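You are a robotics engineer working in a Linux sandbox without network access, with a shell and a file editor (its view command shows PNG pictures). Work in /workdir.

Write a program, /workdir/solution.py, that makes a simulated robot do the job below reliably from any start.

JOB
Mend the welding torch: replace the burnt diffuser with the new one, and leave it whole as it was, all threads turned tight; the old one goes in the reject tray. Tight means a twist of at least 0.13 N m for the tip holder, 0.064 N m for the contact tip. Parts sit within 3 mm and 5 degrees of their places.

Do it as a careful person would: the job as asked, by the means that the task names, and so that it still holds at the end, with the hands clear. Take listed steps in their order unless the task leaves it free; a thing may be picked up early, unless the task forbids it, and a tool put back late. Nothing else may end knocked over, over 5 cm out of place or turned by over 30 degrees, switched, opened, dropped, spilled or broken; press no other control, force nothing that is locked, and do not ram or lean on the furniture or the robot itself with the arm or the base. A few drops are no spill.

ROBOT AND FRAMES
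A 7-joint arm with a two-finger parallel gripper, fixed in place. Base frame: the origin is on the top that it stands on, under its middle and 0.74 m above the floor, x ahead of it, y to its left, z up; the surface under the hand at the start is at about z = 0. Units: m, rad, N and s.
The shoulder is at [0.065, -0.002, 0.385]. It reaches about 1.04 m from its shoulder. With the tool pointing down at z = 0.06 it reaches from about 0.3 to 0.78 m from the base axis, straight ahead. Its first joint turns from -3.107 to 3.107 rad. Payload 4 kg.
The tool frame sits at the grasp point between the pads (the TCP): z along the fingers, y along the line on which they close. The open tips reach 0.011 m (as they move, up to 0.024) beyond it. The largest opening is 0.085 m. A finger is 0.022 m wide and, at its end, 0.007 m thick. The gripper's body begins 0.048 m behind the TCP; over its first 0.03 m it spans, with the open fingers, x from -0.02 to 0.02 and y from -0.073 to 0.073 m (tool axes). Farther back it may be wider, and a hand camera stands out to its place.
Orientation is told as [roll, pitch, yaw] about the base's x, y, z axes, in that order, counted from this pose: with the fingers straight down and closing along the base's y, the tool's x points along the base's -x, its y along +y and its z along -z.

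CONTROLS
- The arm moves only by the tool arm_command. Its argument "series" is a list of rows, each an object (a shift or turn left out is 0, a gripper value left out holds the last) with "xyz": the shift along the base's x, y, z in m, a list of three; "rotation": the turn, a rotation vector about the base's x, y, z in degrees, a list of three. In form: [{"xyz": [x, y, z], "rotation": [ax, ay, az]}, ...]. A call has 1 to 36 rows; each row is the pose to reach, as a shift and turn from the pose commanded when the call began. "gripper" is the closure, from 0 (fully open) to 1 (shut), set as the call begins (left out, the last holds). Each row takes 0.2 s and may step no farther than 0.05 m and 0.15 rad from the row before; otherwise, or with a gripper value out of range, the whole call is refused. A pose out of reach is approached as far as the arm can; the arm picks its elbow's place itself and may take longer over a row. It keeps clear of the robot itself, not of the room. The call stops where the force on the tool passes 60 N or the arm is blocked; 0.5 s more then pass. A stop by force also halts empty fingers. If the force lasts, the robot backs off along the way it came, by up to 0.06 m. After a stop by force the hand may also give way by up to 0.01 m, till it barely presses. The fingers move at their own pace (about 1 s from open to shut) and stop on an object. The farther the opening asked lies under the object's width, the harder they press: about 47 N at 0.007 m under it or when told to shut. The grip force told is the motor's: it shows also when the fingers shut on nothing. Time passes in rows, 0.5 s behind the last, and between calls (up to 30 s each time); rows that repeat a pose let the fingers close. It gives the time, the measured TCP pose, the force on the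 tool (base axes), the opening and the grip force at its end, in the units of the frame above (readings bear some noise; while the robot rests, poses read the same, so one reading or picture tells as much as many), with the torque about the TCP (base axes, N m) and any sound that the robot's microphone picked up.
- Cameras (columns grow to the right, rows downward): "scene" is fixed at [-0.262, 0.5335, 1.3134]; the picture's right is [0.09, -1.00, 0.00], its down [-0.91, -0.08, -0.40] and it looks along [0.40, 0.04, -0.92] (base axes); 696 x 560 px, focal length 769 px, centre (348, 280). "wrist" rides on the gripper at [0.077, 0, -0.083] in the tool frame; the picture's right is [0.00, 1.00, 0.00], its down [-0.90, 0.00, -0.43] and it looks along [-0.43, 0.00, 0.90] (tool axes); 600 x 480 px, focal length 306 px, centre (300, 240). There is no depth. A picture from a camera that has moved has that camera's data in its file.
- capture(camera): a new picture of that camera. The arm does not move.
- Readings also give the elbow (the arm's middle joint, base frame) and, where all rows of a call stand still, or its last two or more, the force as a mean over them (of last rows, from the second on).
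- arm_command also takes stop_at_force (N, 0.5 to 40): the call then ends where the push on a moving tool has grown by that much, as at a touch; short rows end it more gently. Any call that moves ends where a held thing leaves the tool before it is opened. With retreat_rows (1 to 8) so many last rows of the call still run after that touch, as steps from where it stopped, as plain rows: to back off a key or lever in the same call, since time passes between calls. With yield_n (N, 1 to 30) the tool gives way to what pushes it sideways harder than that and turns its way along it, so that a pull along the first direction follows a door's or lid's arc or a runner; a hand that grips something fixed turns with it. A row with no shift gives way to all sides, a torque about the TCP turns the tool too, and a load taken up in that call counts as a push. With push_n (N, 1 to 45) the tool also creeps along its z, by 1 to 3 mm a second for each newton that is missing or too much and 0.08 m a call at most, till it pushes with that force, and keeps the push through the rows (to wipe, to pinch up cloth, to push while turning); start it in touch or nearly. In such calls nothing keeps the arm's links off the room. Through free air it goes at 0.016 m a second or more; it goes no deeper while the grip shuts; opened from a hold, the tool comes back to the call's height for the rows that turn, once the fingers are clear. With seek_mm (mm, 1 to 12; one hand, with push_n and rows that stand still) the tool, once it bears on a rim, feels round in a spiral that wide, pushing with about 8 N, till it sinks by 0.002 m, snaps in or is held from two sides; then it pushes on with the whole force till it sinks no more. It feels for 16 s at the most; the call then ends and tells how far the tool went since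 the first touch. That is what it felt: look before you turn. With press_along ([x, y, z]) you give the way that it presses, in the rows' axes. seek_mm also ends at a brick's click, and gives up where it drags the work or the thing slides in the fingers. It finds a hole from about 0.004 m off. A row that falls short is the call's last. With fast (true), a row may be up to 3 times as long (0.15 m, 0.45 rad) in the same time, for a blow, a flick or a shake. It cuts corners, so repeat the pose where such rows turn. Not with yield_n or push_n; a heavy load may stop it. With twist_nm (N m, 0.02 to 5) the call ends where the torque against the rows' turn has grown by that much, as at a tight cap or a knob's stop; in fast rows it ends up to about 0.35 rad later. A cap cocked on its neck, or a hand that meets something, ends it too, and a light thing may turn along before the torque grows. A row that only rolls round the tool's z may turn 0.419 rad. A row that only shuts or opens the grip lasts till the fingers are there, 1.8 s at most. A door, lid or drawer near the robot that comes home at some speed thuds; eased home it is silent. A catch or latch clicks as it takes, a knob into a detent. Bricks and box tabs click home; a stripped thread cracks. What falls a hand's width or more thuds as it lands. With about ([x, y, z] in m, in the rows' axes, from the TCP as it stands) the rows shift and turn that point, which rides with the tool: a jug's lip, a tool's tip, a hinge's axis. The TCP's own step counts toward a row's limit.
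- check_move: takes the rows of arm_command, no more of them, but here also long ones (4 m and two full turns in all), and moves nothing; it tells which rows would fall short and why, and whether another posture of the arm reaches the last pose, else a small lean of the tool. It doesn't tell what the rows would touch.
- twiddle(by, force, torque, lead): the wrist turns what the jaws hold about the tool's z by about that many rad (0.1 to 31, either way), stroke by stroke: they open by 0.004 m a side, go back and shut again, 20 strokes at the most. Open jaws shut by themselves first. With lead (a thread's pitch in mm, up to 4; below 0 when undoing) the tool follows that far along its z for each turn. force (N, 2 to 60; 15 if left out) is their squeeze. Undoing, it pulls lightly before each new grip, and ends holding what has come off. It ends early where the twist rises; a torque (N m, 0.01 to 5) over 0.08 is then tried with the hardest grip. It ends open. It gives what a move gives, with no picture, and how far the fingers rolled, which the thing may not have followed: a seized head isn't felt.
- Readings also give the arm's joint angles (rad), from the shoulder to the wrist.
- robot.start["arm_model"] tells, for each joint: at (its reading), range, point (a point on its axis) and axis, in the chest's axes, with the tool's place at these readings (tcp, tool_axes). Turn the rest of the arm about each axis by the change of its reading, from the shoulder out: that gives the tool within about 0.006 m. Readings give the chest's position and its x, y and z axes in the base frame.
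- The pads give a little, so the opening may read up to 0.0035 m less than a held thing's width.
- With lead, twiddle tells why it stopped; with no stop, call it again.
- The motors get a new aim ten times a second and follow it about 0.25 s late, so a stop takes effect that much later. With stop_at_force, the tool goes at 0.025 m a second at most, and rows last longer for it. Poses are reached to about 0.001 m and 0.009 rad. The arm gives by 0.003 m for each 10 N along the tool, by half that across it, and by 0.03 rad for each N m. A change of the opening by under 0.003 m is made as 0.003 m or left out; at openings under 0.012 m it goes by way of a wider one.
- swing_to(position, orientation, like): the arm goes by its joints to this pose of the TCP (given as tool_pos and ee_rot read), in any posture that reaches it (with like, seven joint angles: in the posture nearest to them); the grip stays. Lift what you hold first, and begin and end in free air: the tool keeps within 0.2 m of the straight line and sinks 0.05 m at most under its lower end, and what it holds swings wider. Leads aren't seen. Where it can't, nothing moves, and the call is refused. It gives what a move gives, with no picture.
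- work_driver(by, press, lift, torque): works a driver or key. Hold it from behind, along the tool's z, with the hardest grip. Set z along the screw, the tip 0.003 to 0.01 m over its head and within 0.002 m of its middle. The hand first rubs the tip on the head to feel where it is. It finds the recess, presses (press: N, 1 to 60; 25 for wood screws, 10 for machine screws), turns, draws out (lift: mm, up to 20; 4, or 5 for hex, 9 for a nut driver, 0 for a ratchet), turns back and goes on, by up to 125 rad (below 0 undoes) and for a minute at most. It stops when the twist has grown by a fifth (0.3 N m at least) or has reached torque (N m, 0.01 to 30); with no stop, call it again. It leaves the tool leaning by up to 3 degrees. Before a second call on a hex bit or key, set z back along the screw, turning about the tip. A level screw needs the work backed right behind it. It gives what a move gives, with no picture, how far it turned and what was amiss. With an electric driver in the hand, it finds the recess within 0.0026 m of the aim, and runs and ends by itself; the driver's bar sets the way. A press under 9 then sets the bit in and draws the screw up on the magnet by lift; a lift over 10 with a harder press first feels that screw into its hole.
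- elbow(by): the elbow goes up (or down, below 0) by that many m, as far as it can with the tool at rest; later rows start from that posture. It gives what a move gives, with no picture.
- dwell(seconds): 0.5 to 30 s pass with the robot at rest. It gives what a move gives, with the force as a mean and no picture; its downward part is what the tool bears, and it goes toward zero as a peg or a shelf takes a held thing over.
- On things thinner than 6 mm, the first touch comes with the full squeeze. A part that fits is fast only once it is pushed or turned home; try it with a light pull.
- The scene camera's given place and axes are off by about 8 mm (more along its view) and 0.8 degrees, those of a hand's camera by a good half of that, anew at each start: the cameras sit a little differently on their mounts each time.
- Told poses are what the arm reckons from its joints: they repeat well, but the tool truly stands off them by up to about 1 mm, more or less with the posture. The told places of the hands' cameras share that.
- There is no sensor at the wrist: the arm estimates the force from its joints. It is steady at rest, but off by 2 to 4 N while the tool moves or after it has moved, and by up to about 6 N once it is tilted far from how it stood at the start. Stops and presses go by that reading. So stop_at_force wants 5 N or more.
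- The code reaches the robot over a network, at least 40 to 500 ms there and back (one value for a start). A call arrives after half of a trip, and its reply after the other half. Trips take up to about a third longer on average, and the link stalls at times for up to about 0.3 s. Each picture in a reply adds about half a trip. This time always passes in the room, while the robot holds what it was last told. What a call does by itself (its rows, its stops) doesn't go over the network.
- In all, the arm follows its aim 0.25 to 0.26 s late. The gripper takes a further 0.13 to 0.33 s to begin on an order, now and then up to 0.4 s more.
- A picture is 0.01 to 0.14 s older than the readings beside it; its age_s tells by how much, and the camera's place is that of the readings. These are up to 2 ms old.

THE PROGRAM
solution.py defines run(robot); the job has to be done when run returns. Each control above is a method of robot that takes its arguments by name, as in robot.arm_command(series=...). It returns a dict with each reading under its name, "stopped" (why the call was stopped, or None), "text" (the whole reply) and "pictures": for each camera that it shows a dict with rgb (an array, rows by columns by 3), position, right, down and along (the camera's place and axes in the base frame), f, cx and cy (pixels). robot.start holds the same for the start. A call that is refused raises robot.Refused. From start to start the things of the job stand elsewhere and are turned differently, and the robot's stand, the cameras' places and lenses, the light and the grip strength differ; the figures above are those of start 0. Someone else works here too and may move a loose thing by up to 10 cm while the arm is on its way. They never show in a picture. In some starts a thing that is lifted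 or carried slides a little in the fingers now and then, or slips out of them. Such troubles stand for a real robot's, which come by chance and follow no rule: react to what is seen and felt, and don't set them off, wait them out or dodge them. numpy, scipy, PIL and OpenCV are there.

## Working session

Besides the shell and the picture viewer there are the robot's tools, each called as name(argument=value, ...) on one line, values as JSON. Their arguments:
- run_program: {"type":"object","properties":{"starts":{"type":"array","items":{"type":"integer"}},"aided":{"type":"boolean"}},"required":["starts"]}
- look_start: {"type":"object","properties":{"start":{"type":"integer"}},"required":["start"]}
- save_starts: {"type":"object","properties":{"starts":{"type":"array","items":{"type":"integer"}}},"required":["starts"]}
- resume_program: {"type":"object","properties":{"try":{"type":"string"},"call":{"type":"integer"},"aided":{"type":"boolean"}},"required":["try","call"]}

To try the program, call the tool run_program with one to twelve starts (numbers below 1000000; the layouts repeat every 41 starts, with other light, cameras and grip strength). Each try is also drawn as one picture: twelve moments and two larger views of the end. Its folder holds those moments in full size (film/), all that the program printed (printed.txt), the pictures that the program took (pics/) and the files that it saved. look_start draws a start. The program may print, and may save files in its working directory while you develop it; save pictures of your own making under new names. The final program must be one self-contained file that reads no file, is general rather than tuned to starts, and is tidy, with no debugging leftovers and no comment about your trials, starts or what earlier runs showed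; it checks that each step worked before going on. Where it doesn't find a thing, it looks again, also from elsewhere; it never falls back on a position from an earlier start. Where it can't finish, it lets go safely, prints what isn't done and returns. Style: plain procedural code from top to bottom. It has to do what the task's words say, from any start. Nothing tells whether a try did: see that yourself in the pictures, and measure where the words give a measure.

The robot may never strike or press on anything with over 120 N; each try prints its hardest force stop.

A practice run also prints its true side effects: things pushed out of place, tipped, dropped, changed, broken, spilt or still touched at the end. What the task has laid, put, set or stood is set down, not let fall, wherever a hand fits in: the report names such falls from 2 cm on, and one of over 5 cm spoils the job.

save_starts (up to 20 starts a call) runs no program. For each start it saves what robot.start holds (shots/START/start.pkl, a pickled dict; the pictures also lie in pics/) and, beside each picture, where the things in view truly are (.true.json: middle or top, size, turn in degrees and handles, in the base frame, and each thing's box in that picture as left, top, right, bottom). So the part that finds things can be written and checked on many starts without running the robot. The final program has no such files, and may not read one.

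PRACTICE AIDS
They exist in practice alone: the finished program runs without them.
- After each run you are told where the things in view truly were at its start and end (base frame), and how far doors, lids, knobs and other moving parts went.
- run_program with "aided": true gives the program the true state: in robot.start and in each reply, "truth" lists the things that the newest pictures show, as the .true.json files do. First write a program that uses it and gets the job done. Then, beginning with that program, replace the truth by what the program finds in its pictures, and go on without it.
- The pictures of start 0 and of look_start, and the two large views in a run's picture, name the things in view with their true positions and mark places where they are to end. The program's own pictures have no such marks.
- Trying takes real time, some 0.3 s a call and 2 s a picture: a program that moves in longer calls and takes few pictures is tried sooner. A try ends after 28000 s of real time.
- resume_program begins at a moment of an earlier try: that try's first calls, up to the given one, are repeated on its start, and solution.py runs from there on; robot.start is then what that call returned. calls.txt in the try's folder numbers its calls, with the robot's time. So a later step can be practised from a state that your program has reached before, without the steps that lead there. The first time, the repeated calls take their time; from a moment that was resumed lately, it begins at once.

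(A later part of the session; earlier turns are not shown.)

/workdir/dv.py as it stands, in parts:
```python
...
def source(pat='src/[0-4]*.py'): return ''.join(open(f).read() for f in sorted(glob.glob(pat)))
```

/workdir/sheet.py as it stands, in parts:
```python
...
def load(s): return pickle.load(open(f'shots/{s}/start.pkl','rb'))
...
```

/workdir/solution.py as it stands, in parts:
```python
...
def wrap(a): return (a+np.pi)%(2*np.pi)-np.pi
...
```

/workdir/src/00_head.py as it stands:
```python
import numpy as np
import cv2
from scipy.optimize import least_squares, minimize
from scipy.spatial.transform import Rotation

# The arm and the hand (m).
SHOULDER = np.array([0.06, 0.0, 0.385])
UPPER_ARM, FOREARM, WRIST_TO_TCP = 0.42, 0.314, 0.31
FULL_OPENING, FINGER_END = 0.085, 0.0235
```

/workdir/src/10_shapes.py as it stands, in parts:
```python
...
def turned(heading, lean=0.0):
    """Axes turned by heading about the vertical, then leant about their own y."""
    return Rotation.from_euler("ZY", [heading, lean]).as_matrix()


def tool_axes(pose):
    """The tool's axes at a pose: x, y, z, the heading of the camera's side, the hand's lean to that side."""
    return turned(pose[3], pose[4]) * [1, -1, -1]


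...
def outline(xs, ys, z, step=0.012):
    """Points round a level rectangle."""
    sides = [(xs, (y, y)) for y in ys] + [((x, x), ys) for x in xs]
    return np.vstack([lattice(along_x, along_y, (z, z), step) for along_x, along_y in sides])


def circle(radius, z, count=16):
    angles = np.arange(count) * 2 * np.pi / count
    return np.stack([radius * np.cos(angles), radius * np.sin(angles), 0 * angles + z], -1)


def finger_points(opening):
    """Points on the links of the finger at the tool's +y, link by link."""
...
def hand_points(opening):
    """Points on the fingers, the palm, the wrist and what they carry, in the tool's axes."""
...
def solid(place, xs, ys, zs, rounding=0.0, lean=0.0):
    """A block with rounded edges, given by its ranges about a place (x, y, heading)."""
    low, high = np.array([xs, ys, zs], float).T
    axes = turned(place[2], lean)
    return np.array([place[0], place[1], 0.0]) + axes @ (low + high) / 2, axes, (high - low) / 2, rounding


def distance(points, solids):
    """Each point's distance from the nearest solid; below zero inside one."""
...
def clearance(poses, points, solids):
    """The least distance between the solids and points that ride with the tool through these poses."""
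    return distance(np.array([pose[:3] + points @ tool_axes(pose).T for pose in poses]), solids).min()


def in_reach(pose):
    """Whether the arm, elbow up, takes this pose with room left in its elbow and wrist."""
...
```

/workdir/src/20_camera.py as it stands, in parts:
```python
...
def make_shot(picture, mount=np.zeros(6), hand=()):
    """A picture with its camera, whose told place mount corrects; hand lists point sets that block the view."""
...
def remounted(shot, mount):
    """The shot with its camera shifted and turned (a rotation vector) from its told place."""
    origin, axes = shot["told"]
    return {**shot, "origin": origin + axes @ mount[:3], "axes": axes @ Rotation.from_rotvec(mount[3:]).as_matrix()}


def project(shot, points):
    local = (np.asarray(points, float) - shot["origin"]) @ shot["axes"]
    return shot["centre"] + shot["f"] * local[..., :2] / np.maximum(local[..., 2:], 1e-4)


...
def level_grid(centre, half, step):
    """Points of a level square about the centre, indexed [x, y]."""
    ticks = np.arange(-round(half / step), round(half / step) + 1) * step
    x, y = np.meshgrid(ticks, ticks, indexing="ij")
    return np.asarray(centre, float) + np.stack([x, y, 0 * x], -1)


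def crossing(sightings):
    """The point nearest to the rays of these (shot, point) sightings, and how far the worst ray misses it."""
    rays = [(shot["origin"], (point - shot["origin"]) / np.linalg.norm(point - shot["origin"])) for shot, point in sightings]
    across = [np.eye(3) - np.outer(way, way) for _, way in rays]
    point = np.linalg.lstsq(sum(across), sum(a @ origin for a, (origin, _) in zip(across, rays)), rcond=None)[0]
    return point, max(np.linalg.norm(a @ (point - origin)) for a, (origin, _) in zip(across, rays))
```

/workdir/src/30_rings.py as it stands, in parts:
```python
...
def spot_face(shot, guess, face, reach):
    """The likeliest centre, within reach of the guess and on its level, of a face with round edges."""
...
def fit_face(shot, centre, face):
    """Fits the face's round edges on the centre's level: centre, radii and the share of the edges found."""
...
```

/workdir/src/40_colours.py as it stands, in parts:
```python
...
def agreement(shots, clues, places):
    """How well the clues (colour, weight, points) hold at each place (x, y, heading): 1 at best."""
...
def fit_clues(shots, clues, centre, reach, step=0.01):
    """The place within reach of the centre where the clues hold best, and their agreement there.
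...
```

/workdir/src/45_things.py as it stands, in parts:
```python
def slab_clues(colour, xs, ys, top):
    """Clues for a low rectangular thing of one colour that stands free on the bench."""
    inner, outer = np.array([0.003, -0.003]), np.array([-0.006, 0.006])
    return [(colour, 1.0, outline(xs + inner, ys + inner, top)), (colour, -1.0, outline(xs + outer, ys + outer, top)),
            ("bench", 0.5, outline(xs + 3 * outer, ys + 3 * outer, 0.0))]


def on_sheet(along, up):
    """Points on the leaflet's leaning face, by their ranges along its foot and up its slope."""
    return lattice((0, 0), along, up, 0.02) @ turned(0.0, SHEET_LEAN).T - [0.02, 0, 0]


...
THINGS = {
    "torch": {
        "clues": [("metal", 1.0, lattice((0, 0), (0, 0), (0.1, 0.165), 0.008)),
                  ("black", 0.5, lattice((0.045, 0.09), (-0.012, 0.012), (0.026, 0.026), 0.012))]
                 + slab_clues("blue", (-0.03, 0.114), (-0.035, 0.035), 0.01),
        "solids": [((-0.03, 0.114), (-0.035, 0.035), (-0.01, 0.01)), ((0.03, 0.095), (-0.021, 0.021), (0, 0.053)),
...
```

```bash
cd /workdir && python - <<'EOF'
s=open('src/45_things.py').read()
old=s[s.index('def slab_clues'):s.index('def on_sheet')]
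new='''# ---------------------------------------------------------------- what the things look like

def slab_clues(colour, xs, ys, top):
    """Clues for a low rectangular thing of one colour that stands free on the bench."""
    def rim(grown, levels):
        return np.vstack([outline(np.add(xs, [-grown, grown]), np.add(ys, [-grown, grown]), z) for z in levels])
    return [(colour, 1.0, rim(-0.003, [top])), (colour, -1.0, rim(0.006, [0, top])), ("bench", 0.5, rim(0.018, [0]))]


'''
s=s.replace(old,new)
s+='''STAND = solid((0, 0, 0), (-0.12, 0.15), (-0.13, 0.22), (0, 0.1))

# Heights count from a part's foot: grip is where the fingertips end on it, seat is its foot's level on the torch.
# A face has a tone (weights of red, green, blue) and round edges (radius, sign of the step outward, weight).
DIFFUSER = {"height": 0.018, "radius": 0.01, "width": 0.02, "grip": 0.0045, "seat": 0.111}
PARTS = {
    "nozzle": {"height": 0.086, "radius": 0.014, "width": 0.028, "grip": 0.0465, "seat": 0.09, "colour": "metal",
               "face": {"tone": (1, 0, 0), "edges": [(0.008, 1, 1.0)]}},
    "tip holder": {"height": 0.048, "radius": 0.01, "width": 0.017, "grip": 0.0045, "seat": 0.129, "colour": "metal",
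                   "face": {"tone": (1.2, -1.2, 0), "edges": [(0.0038, -1, 1.0)]}},
    "new diffuser": {**DIFFUSER, "colour": "white",
                     "face": {"tone": (0.4, 0.3, 0.3), "edges": [(0.01, -1, 0.5), (0.0053, 1, 0.5)]}},
    "burnt diffuser": {**DIFFUSER, "colour": "black",
                       "face": {"tone": (1.2, 0.9, 0.9), "edges": [(0.0053, 1, 1.0)]}},
}

'''
open('src/45_things.py','w').write(s)
EOF
cat > src/50_arm.py <<'EOF'
# ---------------------------------------------------------------- moving and looking

class Setback(Exception):
    """A step went wrong, and may be tried again."""


class Unfinished(Exception):
    """The job can't be carried on."""


job = {}


def azimuth(point):
    return np.arctan2(point[1] - SHOULDER[1], point[0] - SHOULDER[0])


def upright(point, z, swivel=0.0):
    """The pose that points down over this point, with the camera turned by swivel from the outward side."""
    return np.array([point[0], point[1], z, azimuth(point) + swivel, 0.0])


def raised(pose, by):
    return pose + [0, 0, by, 0, 0]


def note(reply):
    """Takes in a reply's readings, and gives why the call was stopped ('' if it wasn't)."""
    axes = Rotation.from_euler("xyz", reply["ee_rot"]).as_matrix() * [-1, 1, -1]
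    rough = azimuth(reply["tool_pos"]) + reply["joint angles"][6]
    heading = rough + wrap(np.arctan2(axes[0, 1], -axes[1, 1]) + np.pi - rough + np.pi)
    lean = np.arctan2(-axes[2, 0], -axes[2, 2])
    job.update(reply=reply, axes=axes, pose=np.array([*reply["tool_pos"], heading, lean]), width=reply["grip_width"])
    return reply["stopped"] or ""


def holds(name):
    """Whether the fingers stand as far apart as this part is wide."""
    return -0.0035 < job["width"] - PARTS[name]["width"] < 0.0035


def command(rows, **options):
    """Runs arm rows; a part that has left the fingers is a setback."""
    stopped = note(job["robot"].arm_command(series=rows, **options))
    name = job["held"]
    if name and not holds(name):
        job["held"], job["parts"][name] = None, None
        job["last seen"][name] = job["pose"][:3]
        raise Setback(f"the {name} slipped out of the fingers")
    return stopped


def glide(poses, pace=0.04, **options):
    """Moves straight from pose to pose, pace metres a row, and gives why it was stopped."""
    path = []
    for start, end in zip([job["pose"]] + poses, poses):
        change = end - start
        count = int(np.ceil(max(np.linalg.norm(change[:3]) / pace, np.linalg.norm(change[3:]) / 0.12, 1)))
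        path += [start + change * (i + 1) / count for i in range(count)]
    rows = [{"xyz": (pose[:3] - job["pose"][:3]).tolist(),
             "rotation": Rotation.from_matrix(tool_axes(pose) @ job["axes"].T).as_rotvec(degrees=True).tolist()}
            for pose in path[:24]]
    stopped = command(rows + rows[-1:], **options)
    return stopped if stopped or len(path) <= 24 else glide(path[24:], pace * 1.01, **options)


def move(poses, pace=0.04, **options):
    """Moves through free air; being stopped is a setback."""
    stopped = glide(poses, pace, **options)
    if stopped:
        raise Setback(f"the arm was stopped: {stopped}")


def settle(pose):
    """Goes straight to a nearby pose and corrects what is left."""
    for _ in range(4):
        move([pose])
        if np.linalg.norm(job["pose"][:3] - pose[:3]) < 0.0004:
            return


def lower(z, pace=0.002):
    """Goes straight down to the level z or to a touch, and tells whether it touched."""
    goal, last = np.r_[job["pose"][:2], z, job["pose"][3:]], 1.0
    while glide([goal], pace, stop_at_force=6):
        if job["pose"][2] > last - 0.0007:
            return True
        last, pace = job["pose"][2], 0.0015
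    return False


def set_fingers(opening):
    note(job["robot"].arm_command(series=[{"xyz": [0, 0, 0]}], gripper=float(np.clip(1 - opening / FULL_OPENING, 0, 1))))


def obstacles(without=None):
    """The solids of everything that is known to stand on the bench, but for one part."""
    solids = [STAND] + [solid(place, *shape) for name, place in job["things"].items() for shape in THINGS[name]["solids"]]
    for name, lie in job["parts"].items():
        if lie is not None and name not in (without, job["held"]):
            radius, height = PARTS[name]["radius"], PARTS[name]["height"]
            centre, axes = lie["foot"] + lie["axes"][:, 2] * height / 2, lie["axes"]
            solids.append((centre, axes, np.array([0, 0, height / 2 - radius / 2]), 1.1 * radius))
    return solids


def moving_points():
    """Points on the hand and on what it holds, in the tool's axes."""
    if not job["held"]:
        return hand_points(job["width"])
    part = PARTS[job["held"]]
    foot = FINGER_END + part["grip"]
    rings = [circle(part["radius"], z, 8) for z in np.arange(foot + 0.005, foot - part["height"], -0.012)]
    return np.vstack([hand_points(job["width"])] + rings)


def travel(goal, floor=0.0):
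    """Swings round the base to the goal, at or above the floor level and no higher than it takes to keep clear."""
    start, points, solids = job["pose"], moving_points(), obstacles()
    ends = np.array([[np.linalg.norm(pose[:2] - SHOULDER[:2]), azimuth(pose), *pose[2:]] for pose in (start, goal)])
    count = int(max(np.linalg.norm(goal[:3] - start[:3]) / 0.025, np.linalg.norm(goal[3:] - start[3:]) / 0.115)) + 2
    margin = min(0.02, 0.7 * clearance([start, goal], points, solids))
    for level in np.arange(max(floor, min(start[2], goal[2])), 0.6, 0.02):
        ends[:, 2] = np.maximum(ends[:, 2], level)
        path = [np.r_[SHOULDER[:2] + radius * np.array([np.cos(way), np.sin(way)]), rest]
                for radius, way, *rest in np.linspace(*ends, count)]
        if level > 0.36 or clearance(path, points, solids) >= margin:
            break
    move(path + [goal])


def look(camera="wrist"):
    picture = job["robot"].capture(camera=camera)["pictures"][camera]
    if camera == "scene":
        return make_shot(picture)
    links = [link * [1, side, 1] for link in finger_points(job["width"]) for side in (1, -1)]
    return make_shot(picture, job["mount"], [job["pose"][:3] + link @ job["axes"].T for link in links])


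def look_round(point, z):
    """Pictures of a point from three sides, taken from the level z or as near to it as there is room."""
    shots, points, solids = [], moving_points(), obstacles()
    side = np.sign(job["pose"][3] - azimuth(job["pose"])) or 1.0
    for swivel in (1.4 * side, 0.0, -1.4 * side):
        pose = upright(point, z, swivel)
        outward = turned(azimuth(point))[:2, 0]
        for _ in range(60):
            if not in_reach(pose):
                pose[:2] += 0.01 * outward * np.sign(0.48 - np.linalg.norm(pose[:2] - SHOULDER[:2]))
            elif clearance([pose], points, solids) < 0.025:
                pose[2] += 0.01
        travel(pose)
        shots.append(look())
    return shots

EOF
cat > src/60_find.py <<'EOF'
# ---------------------------------------------------------------- finding things and parts

def find_torch():
    """Finds the torch roughly, in the scene picture or else from lookouts high over the bench."""
    shots = [make_shot(job["robot"].start["pictures"]["scene"])]
    for way in (-0.5, 0.3, 1.1, 1.9, -1.3, None):
        for shot in shots:
            place, score = fit_clues([shot], THINGS["torch"]["clues"], (0, 0), 0.9)
            if score > 0.78:
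                job["things"]["torch"] = place
                return
        if way is not None:
            travel(upright(SHOULDER + 0.5 * turned(way)[:, 0], HIGH), HIGH)
            shots = [look("scene"), look()]
    raise Unfinished("the torch was not found")


def calibrate():
    """Sights the nozzle's mouth from many sides, which gives the camera's true mount and the torch's axis."""
    nozzle = PARTS["nozzle"]
    mouth = np.array([*job["things"]["torch"][:2], nozzle["seat"] + nozzle["height"]])
    shots, sightings = [], []
    for z, swivel, shift in CALIBRATION_VIEWS:
        travel(upright(mouth[:2] + shift, z, swivel), min(z, job["pose"][2]))
        shots.append(look())
        centre = measure(shots[-1], mouth, "nozzle", 0.02 if sightings else 0.05)
        if centre is not None:
            sightings.append((shots[-1], project(shots[-1], centre)))
            mouth = centre if len(sightings) == 1 else mouth
        elif not sightings:
            raise Setback("the nozzle was not seen on the torch")

    def misses(guess):
        pixels = [project(remounted(shot, guess[:6]), [*guess[6:], mouth[2]]) - seen for shot, seen in sightings]
        return np.concatenate(pixels + [60 * guess[:3], 40 * guess[3:6]])

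    fit = least_squares(misses, np.r_[np.zeros(6), mouth[:2]], x_scale=0.001, loss="soft_l1")
    if len(sightings) < 6 or np.abs(fit.fun[:-6]).max() > 1.5:
        raise Setback("the sightings of the nozzle don't agree")
    job["mount"] = fit.x[:6]
    job["survey"] = [remounted(shot, job["mount"]) for shot in shots if shot["origin"][2] > 0.33]
    heading = fit_clues(job["survey"], THINGS["torch"]["clues"], fit.x[6:], 0.01)[0][2]
    job["things"]["torch"] = np.array([*fit.x[6:], heading])
    for name in ("burnt diffuser", "tip holder", "nozzle"):
        job["parts"][name] = standing([*fit.x[6:], PARTS[name]["seat"]], heading + np.pi / 2)
    update_things(job["survey"], 0.45)


def standing(foot, heading=0.0):
    """How a part lies: its foot's middle, and axes whose z runs up the part and whose y crosses its flats."""
    return {"foot": np.array(foot, float), "axes": turned(heading)}


def measure(shot, guess, name, reach):
    """The centre of the part's top face on the guess's level, or None where it isn't seen."""
    face = PARTS[name]["face"]
    centre, score = spot_face(shot, np.array(guess, float), face, reach)
    centre, radii, share = fit_face(shot, centre, face)
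    sized = all(abs(radius / edge[0] - 1) < 0.2 for radius, edge in zip(radii, face["edges"]))
    return centre if score > 0.5 and share > 0.6 and sized else None


def update_things(shots, reach=0.13):
    """Looks for the loose things about their last places, and gives the names of those that were seen."""
    seen = []
    for name in ("tray", "peg block", "tip block", "leaflet"):
        centre = job["things"].get(name, job["things"]["torch"])
        place, score = fit_clues(shots, THINGS[name]["clues"], centre, reach if name in job["things"] else 0.45)
        if score > 0.72:
            job["things"][name] = place
            seen.append(name)
    return seen


def likely_spots(shots, name, centre):
    """Spots about the centre that show a lone patch of the part's colour, the likeliest first."""
    part = PARTS[name]
    spots = level_grid([centre[0], centre[1], 0], 0.4, 0.004).reshape(-1, 3)
    clues = [(part["colour"], 1.0, circle(0.7 * part["radius"], 0.014, 8)),
             (part["colour"], -1.5, circle(0.6 * part["height"] + 0.014, 0.01))]
    spots = spots[agreement(shots, clues[:1], spots) > 0.3]
    others = [solid(job["things"]["leaflet"], (-0.015, 0.4), (-0.21, 0.21), (0, 0.1))] if "leaflet" in job["things"] else []
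    spots = spots[distance(spots + [0, 0, 0.02], others + [STAND]) > 0]
    scores, found = agreement(shots, clues, spots) if len(spots) else [], []
    for index in np.argsort(scores)[::-1]:
        if scores[index] > 0.25 and all(np.linalg.norm(spots[index] - spot) > 0.04 for spot in found):
            found.append(spots[index])
    return found[:3]


def examine(name, spot):
    """Looks closely at a spot, and gives how the part lies there, or None."""
    part = PARTS[name]
    shots = look_round(spot, 0.125)
    update_things(shots)
    top = [spot[0], spot[1], part["height"] + 0.004]
    sightings = [(shot, measure(shot, top, name, 0.03)) for shot in shots]
    sightings = [(shot, centre) for shot, centre in sightings if centre is not None]
    if len(sightings) >= 2:
        top, miss = crossing(sightings)
        if miss < 0.002 and -0.003 < top[2] - part["height"] < 0.018:
            return standing([top[0], top[1], max(top[2] - part["height"], 0)], job["flats"])
    return None


def find(name):
    """Finds a loose part: where it was last seen, else near there, else from lookouts all round."""
    centre = job["last seen"].get(name)
    spots = likely_spots(job["survey"], name, job["things"]["torch"]) if centre is None else [centre]
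    centre = job["things"]["torch"] if centre is None else centre
    job["parts"][name] = None
    for shift in ([0, 0], [0.15, 0.15], [-0.15, 0.15], [-0.15, -0.15], [0.15, -0.15], None):
        for spot in spots:
            lie = examine(name, spot)
            if lie is not None:
                job["parts"][name], job["last seen"][name] = lie, lie["foot"]
                return lie
        if shift is not None:
            shots = look_round(centre[:2] + shift, 0.32)
            update_things(shots)
            spots = likely_spots(shots, name, centre[:2] + shift)
    raise Unfinished(f"the {name} was not found")

EOF
cat > src/70_handle.py <<'EOF'
# ---------------------------------------------------------------- picking up and setting down

def grip_pose(name, foot, heading, lean=0.0):
    """The pose in which the fingers close on a part that stands on this foot."""
    pose = np.array([foot[0], foot[1], foot[2] + max(PARTS[name]["grip"], 0.003 + 0.011 * abs(np.sin(lean))), heading, lean])
    pose[:3] -= FINGER_END * tool_axes(pose)[:, 2]
    return pose


def best_pose(poses, name, enough):
    """Of poses in order of liking, the first with enough room to come down to it, or else the roomiest; and its room."""
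    points, solids, best = hand_points(PARTS[name]["width"] + PLAY), obstacles(name), (None, -1.0)
    for pose in poses:
        if abs(pose[3] - azimuth(pose)) < SWIVEL_LIMIT and in_reach(pose) and in_reach(raised(pose, HOVER)):
            room = clearance([raised(pose, by) for by in (0, 0.015, 0.03, HOVER, 0.1, 0.15)], points, solids)
            if room >= enough:
                return pose, room
            best = max(best, (pose, room), key=lambda entry: entry[1])
    return best


def headings(point, base, step):
    """Headings a whole number of steps from the base, those that turn the camera outward first."""
    first = base + step * np.round((azimuth(point) - base) / step)
    return [first + step * count for count in sorted(range(-9, 10), key=abs)]


def close_on(name):
    """Shuts the fingers on a part, and tells whether it is between them."""
    set_fingers(PARTS[name]["width"] - 0.007)
    job["held"] = name if holds(name) else None
    return holds(name)


def let_go(foot):
    """Opens the fingers round the held part, which now stands on this foot."""
    name, job["held"] = job["held"], None
    job["flats"] = job["pose"][3] + (np.pi / 6 if job["width"] > 0.0183 else 0) if name == "tip holder" else job["flats"]
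    job["parts"][name], job["last seen"][name] = standing(foot), np.array(foot)
    set_fingers(PARTS[name]["width"] + PLAY)


def pick_up(name):
    """Finds a loose part and lifts it, standing as it stood; gives the hand's lean."""
    lie = find(name)
    part, foot = PARTS[name], lie["foot"]
    ways = headings(foot, job["flats"], np.pi / 3) if name == "tip holder" else headings(foot, 0.0, np.pi / 12)
    pose, room = best_pose([grip_pose(name, foot, way, lean) for lean in LEANS for way in ways], name, 0.005)
    if room < 0.001:
        raise Unfinished(f"there is no room for the hand round the {name}")
    set_fingers(part["width"] + PLAY)
    travel(raised(pose, HOVER))
    top = measure(look(), foot + [0, 0, part["height"]], name, 0.006)
    if top is None:
        raise Setback(f"the {name} is no longer where it was")
    pose[:2] += top[:2] - foot[:2]
    settle(raised(pose, 0.035))
    if lower(pose[2] + 0.004, 0.004):
        raise Setback(f"the fingers met something beside the {name}")
    settle(pose)
    if not close_on(name):
        raise Setback(f"the fingers missed the {name}")
    move([raised(pose, HOVER)], 0.015)
    return pose[4]


def free_pose(name, lean):
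    """The pose that stands the held part on a bare spot of the bench, near the torch and with room all round."""
    torch = job["things"]["torch"]
    spots = level_grid([torch[0], torch[1], 0], 0.3, 0.02).reshape(-1, 3)
    spots = spots[agreement(job["survey"], [("bench", 1.0, np.vstack([circle(0.03, 0), circle(0.08, 0)]))], spots) > 0.7]
    spots = spots[np.abs(np.linalg.norm(spots[:, :2] - SHOULDER[:2], axis=1) - 0.46) < 0.14]
    spots = spots[distance(spots + [0, 0, 0.01], obstacles()) > 0.055]
    others = [lie["foot"][:2] for other, lie in job["parts"].items() if lie is not None and other != name] + [torch[:2]]
    apart = np.min([np.linalg.norm(spots[:, :2] - other, axis=1) for other in others], 0)
    order = np.argsort(np.linalg.norm(spots[:, :2] - torch[:2], axis=1) + 5 * np.maximum(0.13 - apart, 0))
    pose, room = best_pose([grip_pose(name, spot, azimuth(spot), lean) for spot in spots[order[:80]]], name, 0.035)
    if room < 0.01:
        raise Unfinished(f"there is no free spot for the {name}")
    return pose


def set_down(pose, name):
    """Lowers the held part from over the pose till it stands, lets go and rises."""
    foot = pose[:3] + FINGER_END * tool_axes(pose)[:, 2] - [0, 0, PARTS[name]["grip"]]
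    move([raised(pose, 0.022)], 0.01)
    if not lower(pose[2] - 0.006):
        raise Setback(f"the {name} found nothing to stand on")
    let_go(foot)
    move([raised(pose, HOVER + 0.01)], 0.015)


def park(name, lean=0.0):
    pose = free_pose(name, lean)
    travel(raised(pose, HOVER))
    set_down(pose, name)


def find_tray():
    for shift in ([0, 0], [0, 0], [0.12, 0.12], [-0.12, -0.12]):
        place = job["things"].get("tray", job["things"]["torch"])
        if "tray" in update_things(look_round(place[:2] + shift, 0.26), 0.25):
            return job["things"]["tray"]
    raise Unfinished("the reject tray was not found")


def discard(name):
    """Stands the held part in the tray, and checks that it is there."""
    for _ in range(4):
        tray = job["things"]["tray"] if "tray" in job["things"] else find_tray()
        axes = turned(tray[2])
        foot = [tray[0], tray[1], 0.004] + axes @ np.clip(axes.T @ -turned(azimuth(tray))[:, 0], -1, 1) * 0.025
        pose, room = best_pose([grip_pose(name, foot, azimuth(foot), -lean) for lean in np.arange(0, 0.8, 0.1)], name, 0.003)
        if pose is None:
            raise Unfinished("the reject tray is out of reach")
        travel(raised(pose, 0.09))
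        if agreement([look()], THINGS["tray"]["clues"][:3], tray[None])[0] > 0.3:
            set_down(pose, name)
            return
        find_tray()
    raise Setback("the reject tray keeps moving")

EOF
cat > src/80_torch.py <<'EOF'
# ---------------------------------------------------------------- work on the torch

def seat_pose(name, heading=None):
    """The pose in which the fingers close on a part that sits home on the torch."""
    torch = job["things"]["torch"]
    return grip_pose(name, [torch[0], torch[1], PARTS[name]["seat"]], azimuth(torch) if heading is None else heading)


def rise_over_torch(name):
    """The rise from the seat pose that takes the part, or the bare fingers, well clear of the torch."""
    return max(0.176 + 0.02 - PARTS["nozzle"]["seat"] if name == "nozzle" else 0.0, 0.055)


def grip_on_torch(name, heading=None, above=0.0):
    """Comes down round a part on the torch and shuts the fingers; tells whether the part is there."""
    pose = raised(seat_pose(name, heading), above)
    set_fingers(PARTS[name]["width"] + PLAY)
    travel(raised(pose, 0.06))
    settle(raised(pose, 0.05))
    if lower(pose[2] + 0.003, 0.005):
        raise Setback(f"the fingers met something on the way down to the {name}")
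    settle(pose)
    return close_on(name)


def grip_flats(above=0.0):
    """Grips the tip holder on the torch across two flats of its hexagon."""
    heading = headings(job["things"]["torch"], job["flats"], np.pi / 3)[0]
    if not grip_on_torch("tip holder", heading, above):
        return False
    for turn in (0.35, -0.35, 0.0):
        if job["width"] < 0.018:
            break
        job["held"] = None
        set_fingers(0.03)
        settle(raised(seat_pose("tip holder", heading + turn), above))
        close_on("tip holder")
    return True


def twiddle(z, **options):
    """One call of twiddle; unless the part came off, the open hand is then set on the torch's axis at the level z."""
    job["held"] = None
    stopped = note(job["robot"].twiddle(**options))
    if "come off" not in stopped:
        settle(np.array([*job["things"]["torch"][:2], z, job["pose"][3], 0.0]))
    return stopped


def unscrew_holder():
    seat = seat_pose("tip holder")[2]
    for turns in range(1, 12):
        if "come off" in twiddle(seat + PITCH * min(turns, 6), by=-2 * np.pi, force=30, lead=-1000 * PITCH):
            job["held"] = "tip holder"
            return
    raise Setback("the tip holder did not come off its thread")


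def take_off(name):
    """Takes a part off the torch and puts it away."""
    lean = 0.0
    if grip_flats() if name == "tip holder" else grip_on_torch(name):
        if name == "tip holder":
            unscrew_holder()
        here = job["pose"]
        move([np.array([*job["things"]["torch"][:2], seat_pose(name)[2] + rise_over_torch(name), here[3], 0.0])], 0.008)
    else:
        back_off()
        lean = pick_up(name)
    if name == "burnt diffuser":
        discard(name)
    else:
        park(name, lean)


def rise_on_torch(name):
    """How far above its seat the part's top face is seen on the torch's axis, or None."""
    part, torch = PARTS[name], job["things"]["torch"]
    top = np.array([torch[0], torch[1], part["seat"] + part["height"]])
    travel(upright(torch, max(top[2] + 0.04, 0.18)))
    shot = look()
    centre = measure(shot, top + [0, 0, 0.004], name, 0.01)
    if centre is None:
        return None
    way = centre - shot["origin"]
    nearest = shot["origin"] + way * ((top - shot["origin"])[:2] @ way[:2]) / (way[:2] @ way[:2])
    return nearest[2] - top[2] if np.linalg.norm(nearest[:2] - top[:2]) < 0.002 else None


def offset_in_hand(name):
    """How far the held part's top face seems off its proper place in the fingers, or None."""
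    part = PARTS[name]
    top = job["pose"][:3] + job["axes"][:, 2] * (FINGER_END + part["grip"] - part["height"])
    centre = measure(look(), top, name, 0.008)
    return None if centre is None else centre - top


def slip_over(name):
    """Fetches a part and lowers it over the torch till it rests there, still held."""
    lean = pick_up(name)
    if lean:
        park(name, lean)
        pick_up(name)
    pose = seat_pose(name)
    travel(raised(pose, rise_over_torch(name)))
    settle(raised(pose, rise_over_torch(name) - 0.01))
    offset = offset_in_hand(name)
    job["robot"].note("offset", offset)
    if offset is None or np.linalg.norm(offset) > 0.001:
        park(name)
        raise Setback(f"the {name} sat askew in the fingers")
    settle(raised(pose, rise_over_torch(name) - 0.012) - [*offset[:2], 0, 0, 0])
    if not lower(pose[2] - 0.004, 0.003):
        raise Setback(f"the {name} found no seat")
    return job["pose"][2] - pose[2]


def fit_diffuser():
    name = "new diffuser"
    if slip_over(name) > 0.004:
        raise Setback("the new diffuser did not go over the stud")
    let_go([*job["things"]["torch"][:2], PARTS[name]["seat"]])
    move([raised(seat_pose(name), 0.05)], 0.015)
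    rise = rise_on_torch(name)
    job["robot"].note("rise", rise)
    if rise is None or abs(rise) > 0.002:
        raise Setback("the new diffuser is not on its seat")


def fit_holder():
    name = "tip holder"
    job["robot"].note("touch", slip_over(name))
    seat = seat_pose(name)[2]
    for turns in range(1, 12):
        if "torque" in twiddle(seat + PITCH * max(6 - turns, 0), by=2 * np.pi, force=30, lead=1000 * PITCH, torque=0.3):
            break
    else:
        raise Setback("the tip holder did not come tight")
    job["parts"][name] = standing([*job["things"]["torch"][:2], PARTS[name]["seat"]])
    move([raised(job["pose"], 0.06)], 0.015)
    rise = rise_on_torch(name)
    job["robot"].note("rise", rise)
    if rise is None or abs(rise) > 0.0015:
        raise Setback("the tip holder is not on its seat")


def tighten_tip():
    pose = upright(job["things"]["torch"], 0.179)
    set_fingers(0.03)
    settle(raised(pose, 0.03))
    settle(pose)
    for _ in range(4):
        if "torque" in twiddle(pose[2], by=np.pi, force=30, lead=1.0, torque=0.12):
            break
    else:
        raise Setback("the contact tip did not come tight")
    set_fingers(0.0)
    command([{"rotation": [0, 0, -2.0 * step]} for step in range(1, 16)])
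    job["robot"].note("nip", job["reply"]["ft_torque"])
    set_fingers(0.03)
    move([raised(job["pose"], 0.04)], 0.015)


def fit_nozzle():
    name = "nozzle"
    if slip_over(name) > 0.012:
        raise Setback("the nozzle did not go over the tip holder")
    rest, free, pushed = job["pose"][2], job["reply"]["force"][2], 0.0
    while pushed < 0.02 and job["reply"]["force"][2] - free < 40 and "snap" not in job["reply"]["text"]:
        command([{"xyz": [0, 0, -0.001]}, {"xyz": [0, 0, -0.002]}, {"xyz": [0, 0, -0.002]}])
        pushed += 0.002
    back = pushed - (rest - job["pose"][2])
    command([{"xyz": [0, 0, back * step / 4]} for step in range(1, 5)])
    let_go([*job["things"]["torch"][:2], PARTS[name]["seat"]])
    move([raised(seat_pose(name), 0.06)], 0.015)
    rise = rise_on_torch(name)
    job["robot"].note("rise", rise)
    if rise is None or abs(rise) > 0.0007:
        raise Setback("the nozzle is not home")

EOF
cat > src/90_run.py <<'EOF'
# ---------------------------------------------------------------- the job

def back_off():
    """Takes the hand straight up, out from between things; empty fingers open first."""
    if not job["held"]:
        set_fingers(max(job["width"], 0.045))
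    glide([raised(job["pose"], 0.07 if job["pose"][2] < 0.25 else 0.0)], 0.015)


def persist(step, *arguments):
    """Runs a step, again after each setback."""
    for _ in range(TRIES):
        try:
            if job["held"]:
                park(job["held"])
            return step(*arguments)
        except Setback as setback:
            print(f"Trying again: {setback}.")
            back_off()
    raise Unfinished("a step kept going wrong")


def survey():
    find_torch()
    calibrate()
    job["flats"] = job["things"]["torch"][2] + np.pi / 2
    find("new diffuser")


def run(robot):
    job.clear()
    job.update({"robot": robot, "mount": np.zeros(6), "held": None, "things": {}, "parts": {}, "last seen": {}})
    note(robot.start)
    persist(survey)
    persist(take_off, "nozzle")
    persist(take_off, "tip holder")
    persist(take_off, "burnt diffuser")
    persist(fit_diffuser)
    persist(fit_holder)
    persist(tighten_tip)
    persist(fit_nozzle)
    move([raised(job["pose"], 0.1)])
    print("Done.")
EOF
cat >> src/00_head.py <<'EOF'
# Ways of working (m, rad).
HIGH, HOVER, PLAY, PITCH = 0.38, 0.06, 0.018, 0.00125
SWIVEL_LIMIT, LEANS, TRIES = 1.95, (0.0, 0.2, -0.2, 0.35, -0.35, 0.5, -0.5), 5
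CALIBRATION_VIEWS = [(HIGH, 0.0, (0, 0)), (0.33, 1.8, (0.03, 0)), (0.21, 1.8, (0, 0)), (0.21, 0.0, (0, 0)),
                     (0.28, 0.0, (0, 0.03)), (0.21, -1.8, (0, 0)), (0.33, -1.8, (-0.03, -0.03))]

EOF
cat > devwrap.py <<'EOF'


# ======== development wrapper
_run = run
class _Spy:
    def __init__(s, robot):
        s.r=robot; s.start=robot.start; s.Refused=robot.Refused; s.f=open('trace.txt','w'); s.n=0; s.pics=[]; s.known={}
    def note(s,*a):
        s.f.write('   # '+' '.join(str(np.round(x,4)) if isinstance(x,(float,np.ndarray)) else str(x) for x in a)+'\n'); s.f.flush()
    def __getattr__(s,k):
        import inspect,pickle
        def call(**kw):
            r=getattr(s.r,k)(**kw); s.n+=1
            st=[f.function for f in inspect.stack()[1:] if f.function not in('command','glide','move','run','_run','persist','<module>') and f.filename==inspect.stack()[0].filename]
            o=f"{s.n} {'/'.join(st[::-1])}"
            if 'tool_pos' in r:
                o+=f" t{r['t']:.0f} p{r['tool_pos']} r{np.round(r['ee_rot'],2).tolist()} w{r['grip_width']} g{r['grasp_force']:.0f} F{np.round(r.get('mean force',r.get('force')),0).tolist()}".replace(', ',',')
                if 'heard' in r['text']: o+=' '+[l for l in r['text'].split('\n') if 'heard' in l][0]
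                if k=='twiddle': o+=f" rolled {r.get('fingers rolled')}"
            if r['stopped']: o+=' STOP '+r['stopped'][:110]
            for t in r.get('truth') or []:
                if t['name']=='scrap' or 'centre' not in t: continue
                key=np.r_[t['centre'],t.get('tilt',0)/2000]
                if t['name'] not in s.known or np.abs(key-s.known[t['name']]).max()>0.0006 or k=='twiddle' and 'tip' in t['name'] and 'block' not in t['name']:
                    s.known[t['name']]=key
                    o+=f" | {t['name']} {t['centre']} y{t['yaw']:.0f} t{t.get('tilt')}".replace(', ',',')
            s.f.write(o+'\n'); s.f.flush()
            if k=='capture':
                p=dict(r['pictures'][kw['camera']]); p.pop('rgb')
                s.pics.append(dict(n=s.n,where=st[::-1],pic=p,cam=kw['camera'],truth=r.get('truth'),mount=job['mount'],pose=job['pose'],axes=job['axes'],width=job['width'],things=dict(job['things']),held=job['held']))
                pickle.dump(s.pics,open('pics.pkl','wb'))
            return r
        return call
def run(robot):
    import builtins,traceback
    spy=_Spy(robot)
    globals()['print']=lambda *a: (spy.note('PRINT',*a),builtins.print(f'[{spy.n}]',*a))
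    try: _run(spy)
    except Exception as e:
        spy.note(traceback.format_exc()); builtins.print(f'[{spy.n}] CRASH',repr(e)[:200])
EOF
cat > mk.sh <<'EOF'
#!/bin/sh
# mk.sh [final]
cd /workdir
if [ "$1" = final ]; then cat src/*.py | grep -v 'job\["robot"\].note(' > solution.py; else cat src/*.py devwrap.py > solution.py; fi
python -m py_compile solution.py
EOF
chmod +x mk.sh && ./mk.sh && python - <<'EOF'
from dv import *
exec(source('src/*.py'))
d=pickle.load(open('shots/0/start.pkl','rb')); note(d); print(job['pose'],azimuth(job['pose']),job['axes'],tool_axes(job['pose']).round(3))
for h,l in [(0.5,0.3),(-1,-0.4)]:
    R=tool_axes([0,0,0,h,l]); e=Rotation.from_matrix(R@np.diag([-1,1,-1.])).as_euler('xyz')
    note({**d,'ee_rot':e,'tool_pos':[0.5,0,0.1],'joint angles':[0]*6+[h+0.3]}); print(job['pose'])
print(len(hand_points(0.04)),[in_reach(np.array([r,0,0.06,0,0])) for r in (0.3,0.32,0.34,0.76,0.78)])
EOF
```

```text
[0.172      0.3348     0.456      3.14159265 0.        ] 1.2479708892579369 [[-1.  0. -0.]
 [-0.  1. -0.]
 [-0.  0. -1.]] [[-1.  0. -0.]
 [ 0.  1. -0.]
 [ 0. -0. -1.]]
[0.5 0.  0.1 0.5 0.3]
[ 0.5  0.   0.1 -1.  -0.4]
1211 [False, np.True_, np.True_, np.True_, False]
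```

run_program(starts=[8,1,25,12], aided=true)

```text
start 8: the program ran to its end; ended at 863 s after 253 calls; force stops 0; side effects: none; picture: runs/015_start8/film.png
truly, at the start (base frame, m): new diffuser middle [0.619, 0.288, 0.009], turned -97.0 degrees; contact tip middle [0.52, 0.12, 0.161], turned -180.0 degrees; torch nozzle middle [0.52, 0.12, 0.133], turned 180.0 degrees; scrap top [0.77, 0.13, 0.004], turned 180.0 degrees; peg block middle [0.35, 0.18, 0.01], turned 180.0 degrees; tip block middle [0.31, 0.08, 0.007], turned 180.0 degrees
truly, at the end (base frame, m): contact tip middle [0.52, 0.12, 0.16], turned 146.0 degrees; torch nozzle middle [0.52, 0.12, 0.133], turned -179.0 degrees; burnt diffuser middle [0.742, 0.127, 0.013], turned 176.0 degrees; scrap top [0.771, 0.13, 0.004], turned -180.0 degrees; torch leaflet middle [0.613, -0.08, 0.133], turned 169.0 degrees; peg block middle [0.35, 0.18, 0.01], turned 180.0 degrees; tip block middle [0.31, 0.08, 0.007], turned 180.0 degrees; reject tray middle [0.771, 0.13, 0.015], turned -180.0 degrees
[253] Done.

start 1: the program ran to its end; ended at 420 s after 105 calls; force stops 0; side effects: tn burnt is still touched; picture: runs/015_start1/film.png
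truly, at the start (base frame, m): new diffuser middle [0.445, 0.254, 0.009], turned -137.0 degrees; contact tip middle [0.37, 0.17, 0.161], turned -180.0 degrees; torch nozzle middle [0.37, 0.17, 0.133], turned 180.0 degrees; scrap top [0.62, 0.18, 0.004], turned 180.0 degrees; torch leaflet middle [0.35, -0.096, 0.133], turned 165.0 degrees; peg block middle [0.2, 0.23, 0.01], turned 180.0 degrees; reject tray middle [0.62, 0.18, 0.015], turned 180.0 degrees; tip block middle [0.16, 0.13, 0.007], turned 180.0 degrees
truly, at the end (base frame, m): insulating ring middle [0.37, 0.17, 0.109], turned -180.0 degrees; new diffuser middle [0.445, 0.254, 0.009], turned -137.0 degrees; tip holder middle [0.309, 0.29, 0.011], turned -161.0 degrees; contact tip middle [0.309, 0.29, 0.032], turned -161.0 degrees; torch nozzle middle [0.431, 0.05, 0.043], turned 159.0 degrees; burnt diffuser middle [0.41, 0.39, 0.079], turned -147.0 degrees; scrap top [0.621, 0.18, 0.004], turned -180.0 degrees; peg block middle [0.2, 0.23, 0.01], turned 180.0 degrees; reject tray middle [0.621, 0.18, 0.015], turned -180.0 degrees
[88] Trying again: the burnt diffuser found nothing to stand on.
[92] Trying again: the burnt diffuser found nothing to stand on.
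[96] Trying again: the burnt diffuser found nothing to stand on.
[100] Trying again: the burnt diffuser found nothing to stand on.
[104] Trying again: the burnt diffuser found nothing to stand on.
[105] CRASH Unfinished('a step kept going wrong')

start 25: the program ran to its end; ended at 1362 s after 582 calls; force stops 3, the hardest at 65 N; side effects: none; picture: runs/015_start25/film.png
truly, at the start (base frame, m): new diffuser middle [0.011, 0.631, 0.009], turned -122.0 degrees; contact tip middle [0.18, 0.52, 0.161], turned -90.0 degrees; torch nozzle middle [0.18, 0.52, 0.133], turned -90.0 degrees; scrap top [0.17, 0.77, 0.004], turned -90.0 degrees; peg block middle [0.12, 0.35, 0.01], turned -90.0 degrees
truly, at the end (base frame, m): new diffuser middle [0.011, 0.631, 0.009], turned -122.0 degrees; tip holder middle [0.125, 0.611, 0.009], turned 180.0 degrees; contact tip middle [0.125, 0.591, 0.009], turned 180.0 degrees; torch nozzle middle [0.24, 0.4, 0.043], turned -101.0 degrees; burnt diffuser middle [0.18, 0.52, 0.12], turned -90.0 degrees; scrap top [0.17, 0.77, 0.004], turned -90.0 degrees; torch leaflet middle [0.436, 0.407, 0.133], turned -90.0 degrees
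[78] Trying again: the tip holder slipped out of the fingers.
[204] Trying again: the arm was stopped: stopped in row 18: the force on the tool passed its limit at 60 N (the readings are from after the stop); the commanded pose is now the measured one.
[327] Trying again: the arm was stopped: stopped in row 20: the force on the tool passed its limit at 65 N (the readings are from after the stop); the commanded pose is now the measured one.
[450] Trying again: the arm was stopped: stopped in row 17: the force on the tool passed its limit at 60 N (the readings are from after the stop); the commanded pose is now the measured one.
[580] Trying again: the arm was stopped: stopped in row 25: the arm was blocked (hand on something outside); the commanded pose is now the measured one.
[582] CRASH Unfinished('a step kept going wrong')

start 12: the program ran to its end; ended at 728 s after 355 calls; force stops 5, the hardest at 64 N; side effects: none; picture: runs/015_start12/film.png
truly, at the start (base frame, m): new diffuser middle [0.531, 0.094, 0.019], turned 111.0 degrees; contact tip middle [0.52, 0.12, 0.161], turned -180.0 degrees; torch nozzle middle [0.52, 0.12, 0.133], turned 180.0 degrees; scrap top [0.77, 0.13, 0.004], turned 180.0 degrees
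truly, at the end (base frame, m): new diffuser middle [0.531, 0.094, 0.019], turned 111.0 degrees; contact tip middle [0.52, 0.12, 0.161], turned -180.0 degrees; torch nozzle middle [0.52, 0.12, 0.133], turned 180.0 degrees; scrap top [0.77, 0.13, 0.004], turned 180.0 degrees; torch leaflet middle [0.469, -0.082, 0.133], turned 175.0 degrees
[28] Trying again: the arm was stopped: stopped in row 8: the force on the tool passed its limit at 60 N (the readings are from after the stop); the commanded pose is now the measured one.
[84] Trying again: the arm was stopped: stopped in row 13: the force on the tool passed its limit at 60 N (the readings are from after the stop); the commanded pose is now the measured one.
[204] Trying again: the arm was stopped: stopped in row 3: the force on the tool passed its limit at 64 N (the readings are from after the stop); the commanded pose is now the measured one.
[324] Trying again: the arm was stopped: stopped in row 3: the force on the tool passed its limit at 60 N (the readings are from after the stop); the commanded pose is now the measured one.
[353] Trying again: the arm was stopped: stopped in row 9: the force on the tool passed its limit at 60 N (the readings are from after the stop); the commanded pose is now the measured one.
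[355] CRASH Unfinished('a step kept going wrong')
```

```bash
cd /workdir && grep -n '#' runs/015_start8/trace.txt; sed -n '83,92p' runs/015_start1/trace.txt | cut -c1-260; echo; sed -n '66,92p' runs/015_start25/trace.txt | cut -c1-330; echo; sed -n '13,30p' runs/015_start12/trace.txt | cut -c1-200
```

```text
131:   # offset [-0.0002  0.0002  0.    ]
140:   # rise 0.0004
164:   # offset [-0.0004  0.      0.    ]
171:   # touch 0.008
198:   # rise -0.0009
215:   # nip [-0.14, -0.25, 0.23]
241:   # offset [-0.0008  0.0004  0.    ]
260:   # rise 0.0006
262:   # PRINT Done.
83 take_off/grip_on_torch/close_on/set_fingers t370 p[0.3695,0.1693,0.139] r[0.0,-0.0,-2.64] w0.0201 g28 F[-0.0,1.0,0.0]
84 take_off t372 p[0.3697,0.1694,0.1942] r[0.0,0.0,-2.64] w0.0195 g27 F[-0.0,0.0,-2.0]
85 take_off/discard/travel t376 p[0.5903,0.1733,0.1219] r[0.0,0.01,-2.83] w0.0192 g26 F[-1.0,-2.0,1.0]
86 take_off/discard/look | tip holder [0.309,0.29,0.011] y-161 t0 | burnt diffuser [0.591,0.173,0.108] y-178 t2
87 take_off/discard/set_down t378 p[0.5911,0.1725,0.0539] r[-0.0,-0.0,-2.83] w0.0192 g26 F[0.0,-2.0,-0.0] | burnt diffuser [0.592,0.173,0.04] y-178 t1
88 take_off/discard/set_down/lower t382 p[0.5914,0.1725,0.0279] r[0.0,-0.0,-2.83] w0.0192 g26 F[-1.0,-1.0,4.0] | burnt diffuser [0.592,0.173,0.014] y-178 t1 | reject tray [0.621,0.18,0.015] y-180 t0
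   # PRINT Trying again: the burnt diffuser found nothing to stand on.
89 back_off t384 p[0.5911,0.1725,0.096] r[-0.0,-0.01,-2.83] w0.0192 g26 F[0.0,-1.0,-1.0] | burnt diffuser [0.592,0.173,0.082] y-178 t1
90 park/travel t387 p[0.4093,0.3893,0.0882] r[0.0,0.0,-2.3] w0.0192 g26 F[-0.0,-1.0,1.0] | burnt diffuser [0.41,0.39,0.075] y-147 t1
91 park/set_down t389 p[0.4091,0.3899,0.0498] r[0.0,0.0,-2.3] w0.0192 g26 F[0.0,0.0,1.0] | burnt diffuser [0.41,0.391,0.036] y-147 t1

66 take_off/unscrew_holder/twiddle/settle t246 p[0.1801,0.5205,0.1624] r[-0.0,-0.0,1.04] w0.026 g0 F[0.0,-0.0,0.0]
67 take_off/unscrew_holder/twiddle t284 p[0.1794,0.5195,0.1641] r[0.0,-0.01,1.05] w0.026 g0 F[-1.0,3.0,0.0] rolled -6.283 | contact tip [0.18,0.52,0.167] y-90 t0
68 take_off/unscrew_holder/twiddle/settle t284 p[0.18,0.5212,0.1632] r[0.0,-0.0,1.04] w0.026 g0 F[-1.0,3.0,1.0]
69 take_off/unscrew_holder/twiddle/settle t286 p[0.1799,0.5202,0.163] r[-0.0,0.0,1.04] w0.026 g0 F[-0.0,2.0,1.0]
70 take_off/unscrew_holder/twiddle/settle t287 p[0.1795,0.5212,0.1635] r[0.0,0.0,1.05] w0.026 g0 F[-1.0,1.0,-0.0]
71 take_off/unscrew_holder/twiddle/settle t288 p[0.1807,0.5207,0.1634] r[-0.0,-0.0,1.04] w0.026 g0 F[-1.0,1.0,-0.0]
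72 take_off/unscrew_holder/twiddle t325 p[0.1797,0.52,0.1649] r[0.0,0.0,1.04] w0.026 g0 F[-1.0,2.0,-1.0] rolled -6.283 | contact tip [0.18,0.52,0.168] y-90 t0
73 take_off/unscrew_holder/twiddle/settle t326 p[0.1796,0.5212,0.1648] r[0.0,0.0,1.04] w0.026 g0 F[-0.0,2.0,-1.0]
74 take_off/unscrew_holder/twiddle/settle t327 p[0.1805,0.5207,0.1646] r[-0.0,-0.0,1.04] w0.026 g0 F[0.0,2.0,-1.0]
75 take_off/unscrew_holder/twiddle/settle t328 p[0.1805,0.5206,0.1645] r[-0.0,-0.0,1.04] w0.026 g0 F[0.0,2.0,-1.0]
76 take_off/unscrew_holder/twiddle/settle t329 p[0.1795,0.5205,0.1645] r[0.0,0.0,1.04] w0.026 g0 F[0.0,2.0,-1.0]
77 take_off/unscrew_holder/twiddle t349 p[0.1801,0.5202,0.1696] r[0.01,-0.0,1.74] w0.0168 g62 F[-1.0,-0.0,-2.0] rolled -3.84 STOP it has come off its thread and is still held | contact tip [0.18,0.52,0.173] y130 t1
78 take_off t351 p[0.1805,0.5204,0.2126] r[0.0,0.0,1.74] w0.0 g26 F[-2.0,1.0,-2.0] heard: thud STOP stopped in row 7: the held thing left the tool; the commanded pose is now the measured one | contact tip [0.133,0.586,0.011] y-126 t101
   # PRINT Trying again: the tip holder slipped out of the fingers.
79 back_off/set_fingers t353 p[0.1805,0.5205,0.2123] r[0.0,0.0,1.74] w0.0452 g0 F[-2.0,1.0,-2.0] | contact tip [0.125,0.591,0.009] y180 t90
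80 back_off t354 p[0.1811,0.5203,0.2834] r[0.0,0.0,1.74] w0.0452 g0 F[-2.0,-1.0,-2.0]
81 take_off/grip_flats/grip_on_torch/set_fingers t356 p[0.1811,0.5203,0.2832] r[0.0,0.0,1.74] w0.0351 g0 F[-2.0,-1.0,-2.0]
82 take_off/grip_flats/grip_on_torch/travel t361 p[0.18,0.5205,0.2383] r[-0.0,0.0,-0.85] w0.0351 g0 F[-1.0,1.0,-1.0]
83 take_off/grip_flats/grip_on_torch/travel t365 p[0.1796,0.5212,0.2164] r[0.0,-0.0,-2.1] w0.0351 g0 F[-1.0,3.0,-2.0]
84 take_off/grip_flats/grip_on_torch/settle t366 p[0.1804,0.5205,0.2071] r[-0.01,0.0,-2.1] w0.0351 g0 F[-1.0,2.0,-1.0]
85 take_off/grip_flats/grip_on_torch/settle t367 p[0.1803,0.5207,0.2073] r[0.0,-0.0,-2.09] w0.0351 g0 F[-2.0,2.0,-1.0]
86 take_off/grip_flats/grip_on_torch/settle t368 p[0.1789,0.5203,0.2071] r[0.0,0.01,-2.1] w0.0351 g0 F[-1.0,2.0,-1.0]
87 take_off/grip_flats/grip_on_torch/settle t369 p[0.1808,0.5214,0.2064] r[0.0,-0.0,-2.1] w0.0351 g0 F[-2.0,1.0,0.0]
88 take_off/grip_flats/grip_on_torch/lower t372 p[0.1802,0.5208,0.1602] r[0.0,-0.0,-2.1] w0.0351 g0 F[-1.0,3.0,0.0]
89 take_off/grip_flats/grip_on_torch/settle t372 p[0.1803,0.5211,0.1572] r[0.0,0.0,-2.09] w0.0351 g0 F[-1.0,1.0,-1.0]
90 take_off/grip_flats/grip_on_torch/settle t374 p[0.1803,0.5201,0.1569] r[0.0,-0.0,-2.09] w0.0351 g0 F[-1.0,2.0,0.0]
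91 take_off/grip_flats/grip_on_torch/settle t374 p[0.1795,0.521,0.1576] r[-0.0,0.0,-2.1] w0.0351 g0 F[-2.0,2.0,-0.0]

13 survey/calibrate/look
14 survey/calibrate/travel t28 p[0.4919,0.0892,0.3302] r[0.0,-0.0,1.55] w0.0851 g0 F[-0.0,-1.0,-1.0]
15 survey/calibrate/look
16 survey/find/examine/look_round/travel t32 p[0.4365,0.0126,0.165] r[0.0,0.0,1.77] w0.0851 g0 F[-0.0,0.0,-0.0]
17 survey/find/examine/look_round/look
18 survey/find/examine/look_round/travel t36 p[0.4371,0.0123,0.1651] r[0.0,-0.0,-3.11] w0.0851 g0 F[-0.0,0.0,0.0]
19 survey/find/examine/look_round/look
20 survey/find/examine/look_round/travel t40 p[0.4365,0.0129,0.125] r[0.0,0.0,-1.71] w0.0851 g0 F[0.0,-0.0,1.0]
21 survey/find/examine/look_round/look
22 survey/find/examine/look_round/travel t46 p[0.1819,-0.2245,0.2048] r[-0.0,0.0,-2.81] w0.0851 g0 F[-0.0,0.0,0.0]
23 survey/find/examine/look_round/look
24 survey/find/examine/look_round/travel t50 p[0.1811,-0.2246,0.2553] r[0.0,0.0,2.07] w0.0851 g0 F[-0.0,0.0,-1.0]
25 survey/find/examine/look_round/look
26 survey/find/examine/look_round/travel t54 p[0.1824,-0.2246,0.2247] r[0.0,0.0,0.66] w0.0851 g0 F[-0.0,-0.0,0.0]
27 survey/find/examine/look_round/look
28 survey/find/examine/look_round/travel t56 p[0.2785,-0.2726,0.2539] r[-0.02,0.01,0.82] w0.0851 g0 F[-0.0,-0.0,0.0] STOP stopped in row 8: the force on the tool passed its limit at 60 N (the readings
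   # PRINT Trying again: the arm was stopped: stopped in row 8: the force on the tool passed its limit at 60 N (the readings are from after the stop); the commanded pose is now the measured one.
29 back_off/set_fingers t57 p[0.2781,-0.2727,0.2538] r[-0.02,0.01,0.82] w0.0851 g0 F[0.0,-0.0,0.0]
```

```bash
cd /workdir && cat > exp.py <<'EOF'
def run(robot):
    job.update({"robot": robot, "mount": np.zeros(6), "held": None, "things": {}, "parts": {}, "last seen": {}})
    note(robot.start); find_torch()
    T=job['things']['torch']; travel(upright(T,0.38),0.38); move([upright(T,0.26)])
    f=open('o.txt','w'); c=np.zeros(3); p0=job['pose'][:3].copy()
    def go(tag,d,n=1,hold=1,**kw):
        nonlocal c
        d=np.array(d)/1000; rows=[{'xyz':list(d*(i+1)/n)} for i in range(n)]
        r=robot.arm_command(series=rows+rows[-1:]*hold,**kw); note(r); c=c+d
        f.write(f"{tag}{np.round((job['pose'][:3]-p0-c)*1e3,1).tolist()}".replace(' ','')+' ')
    for i in range(4): go('still',[0,0,0])
    f.write('\n')
    for i in range(8): go('z',[0,0,10*(-1)**i])
    f.write('\n')
    for i in range(8): go('zslow',[0,0,-3],3)
    f.write('\n')
    for i in range(8): go('x',[0.3,0,0])
    f.write('\n')
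    for i in range(8): go('y',[0,0.3*(-1)**i,0])
    f.write('\n')
    for i in range(6): go('zF',[0,0,10*(-1)**i],5,stop_at_force=8)
    f.write('\n')
    for i in range(6): go('zhold',[0,0,10*(-1)**i],1,8)
    f.write('\n')
EOF
cat src/*.py exp.py > solution.py
```

```text
(no output)
```

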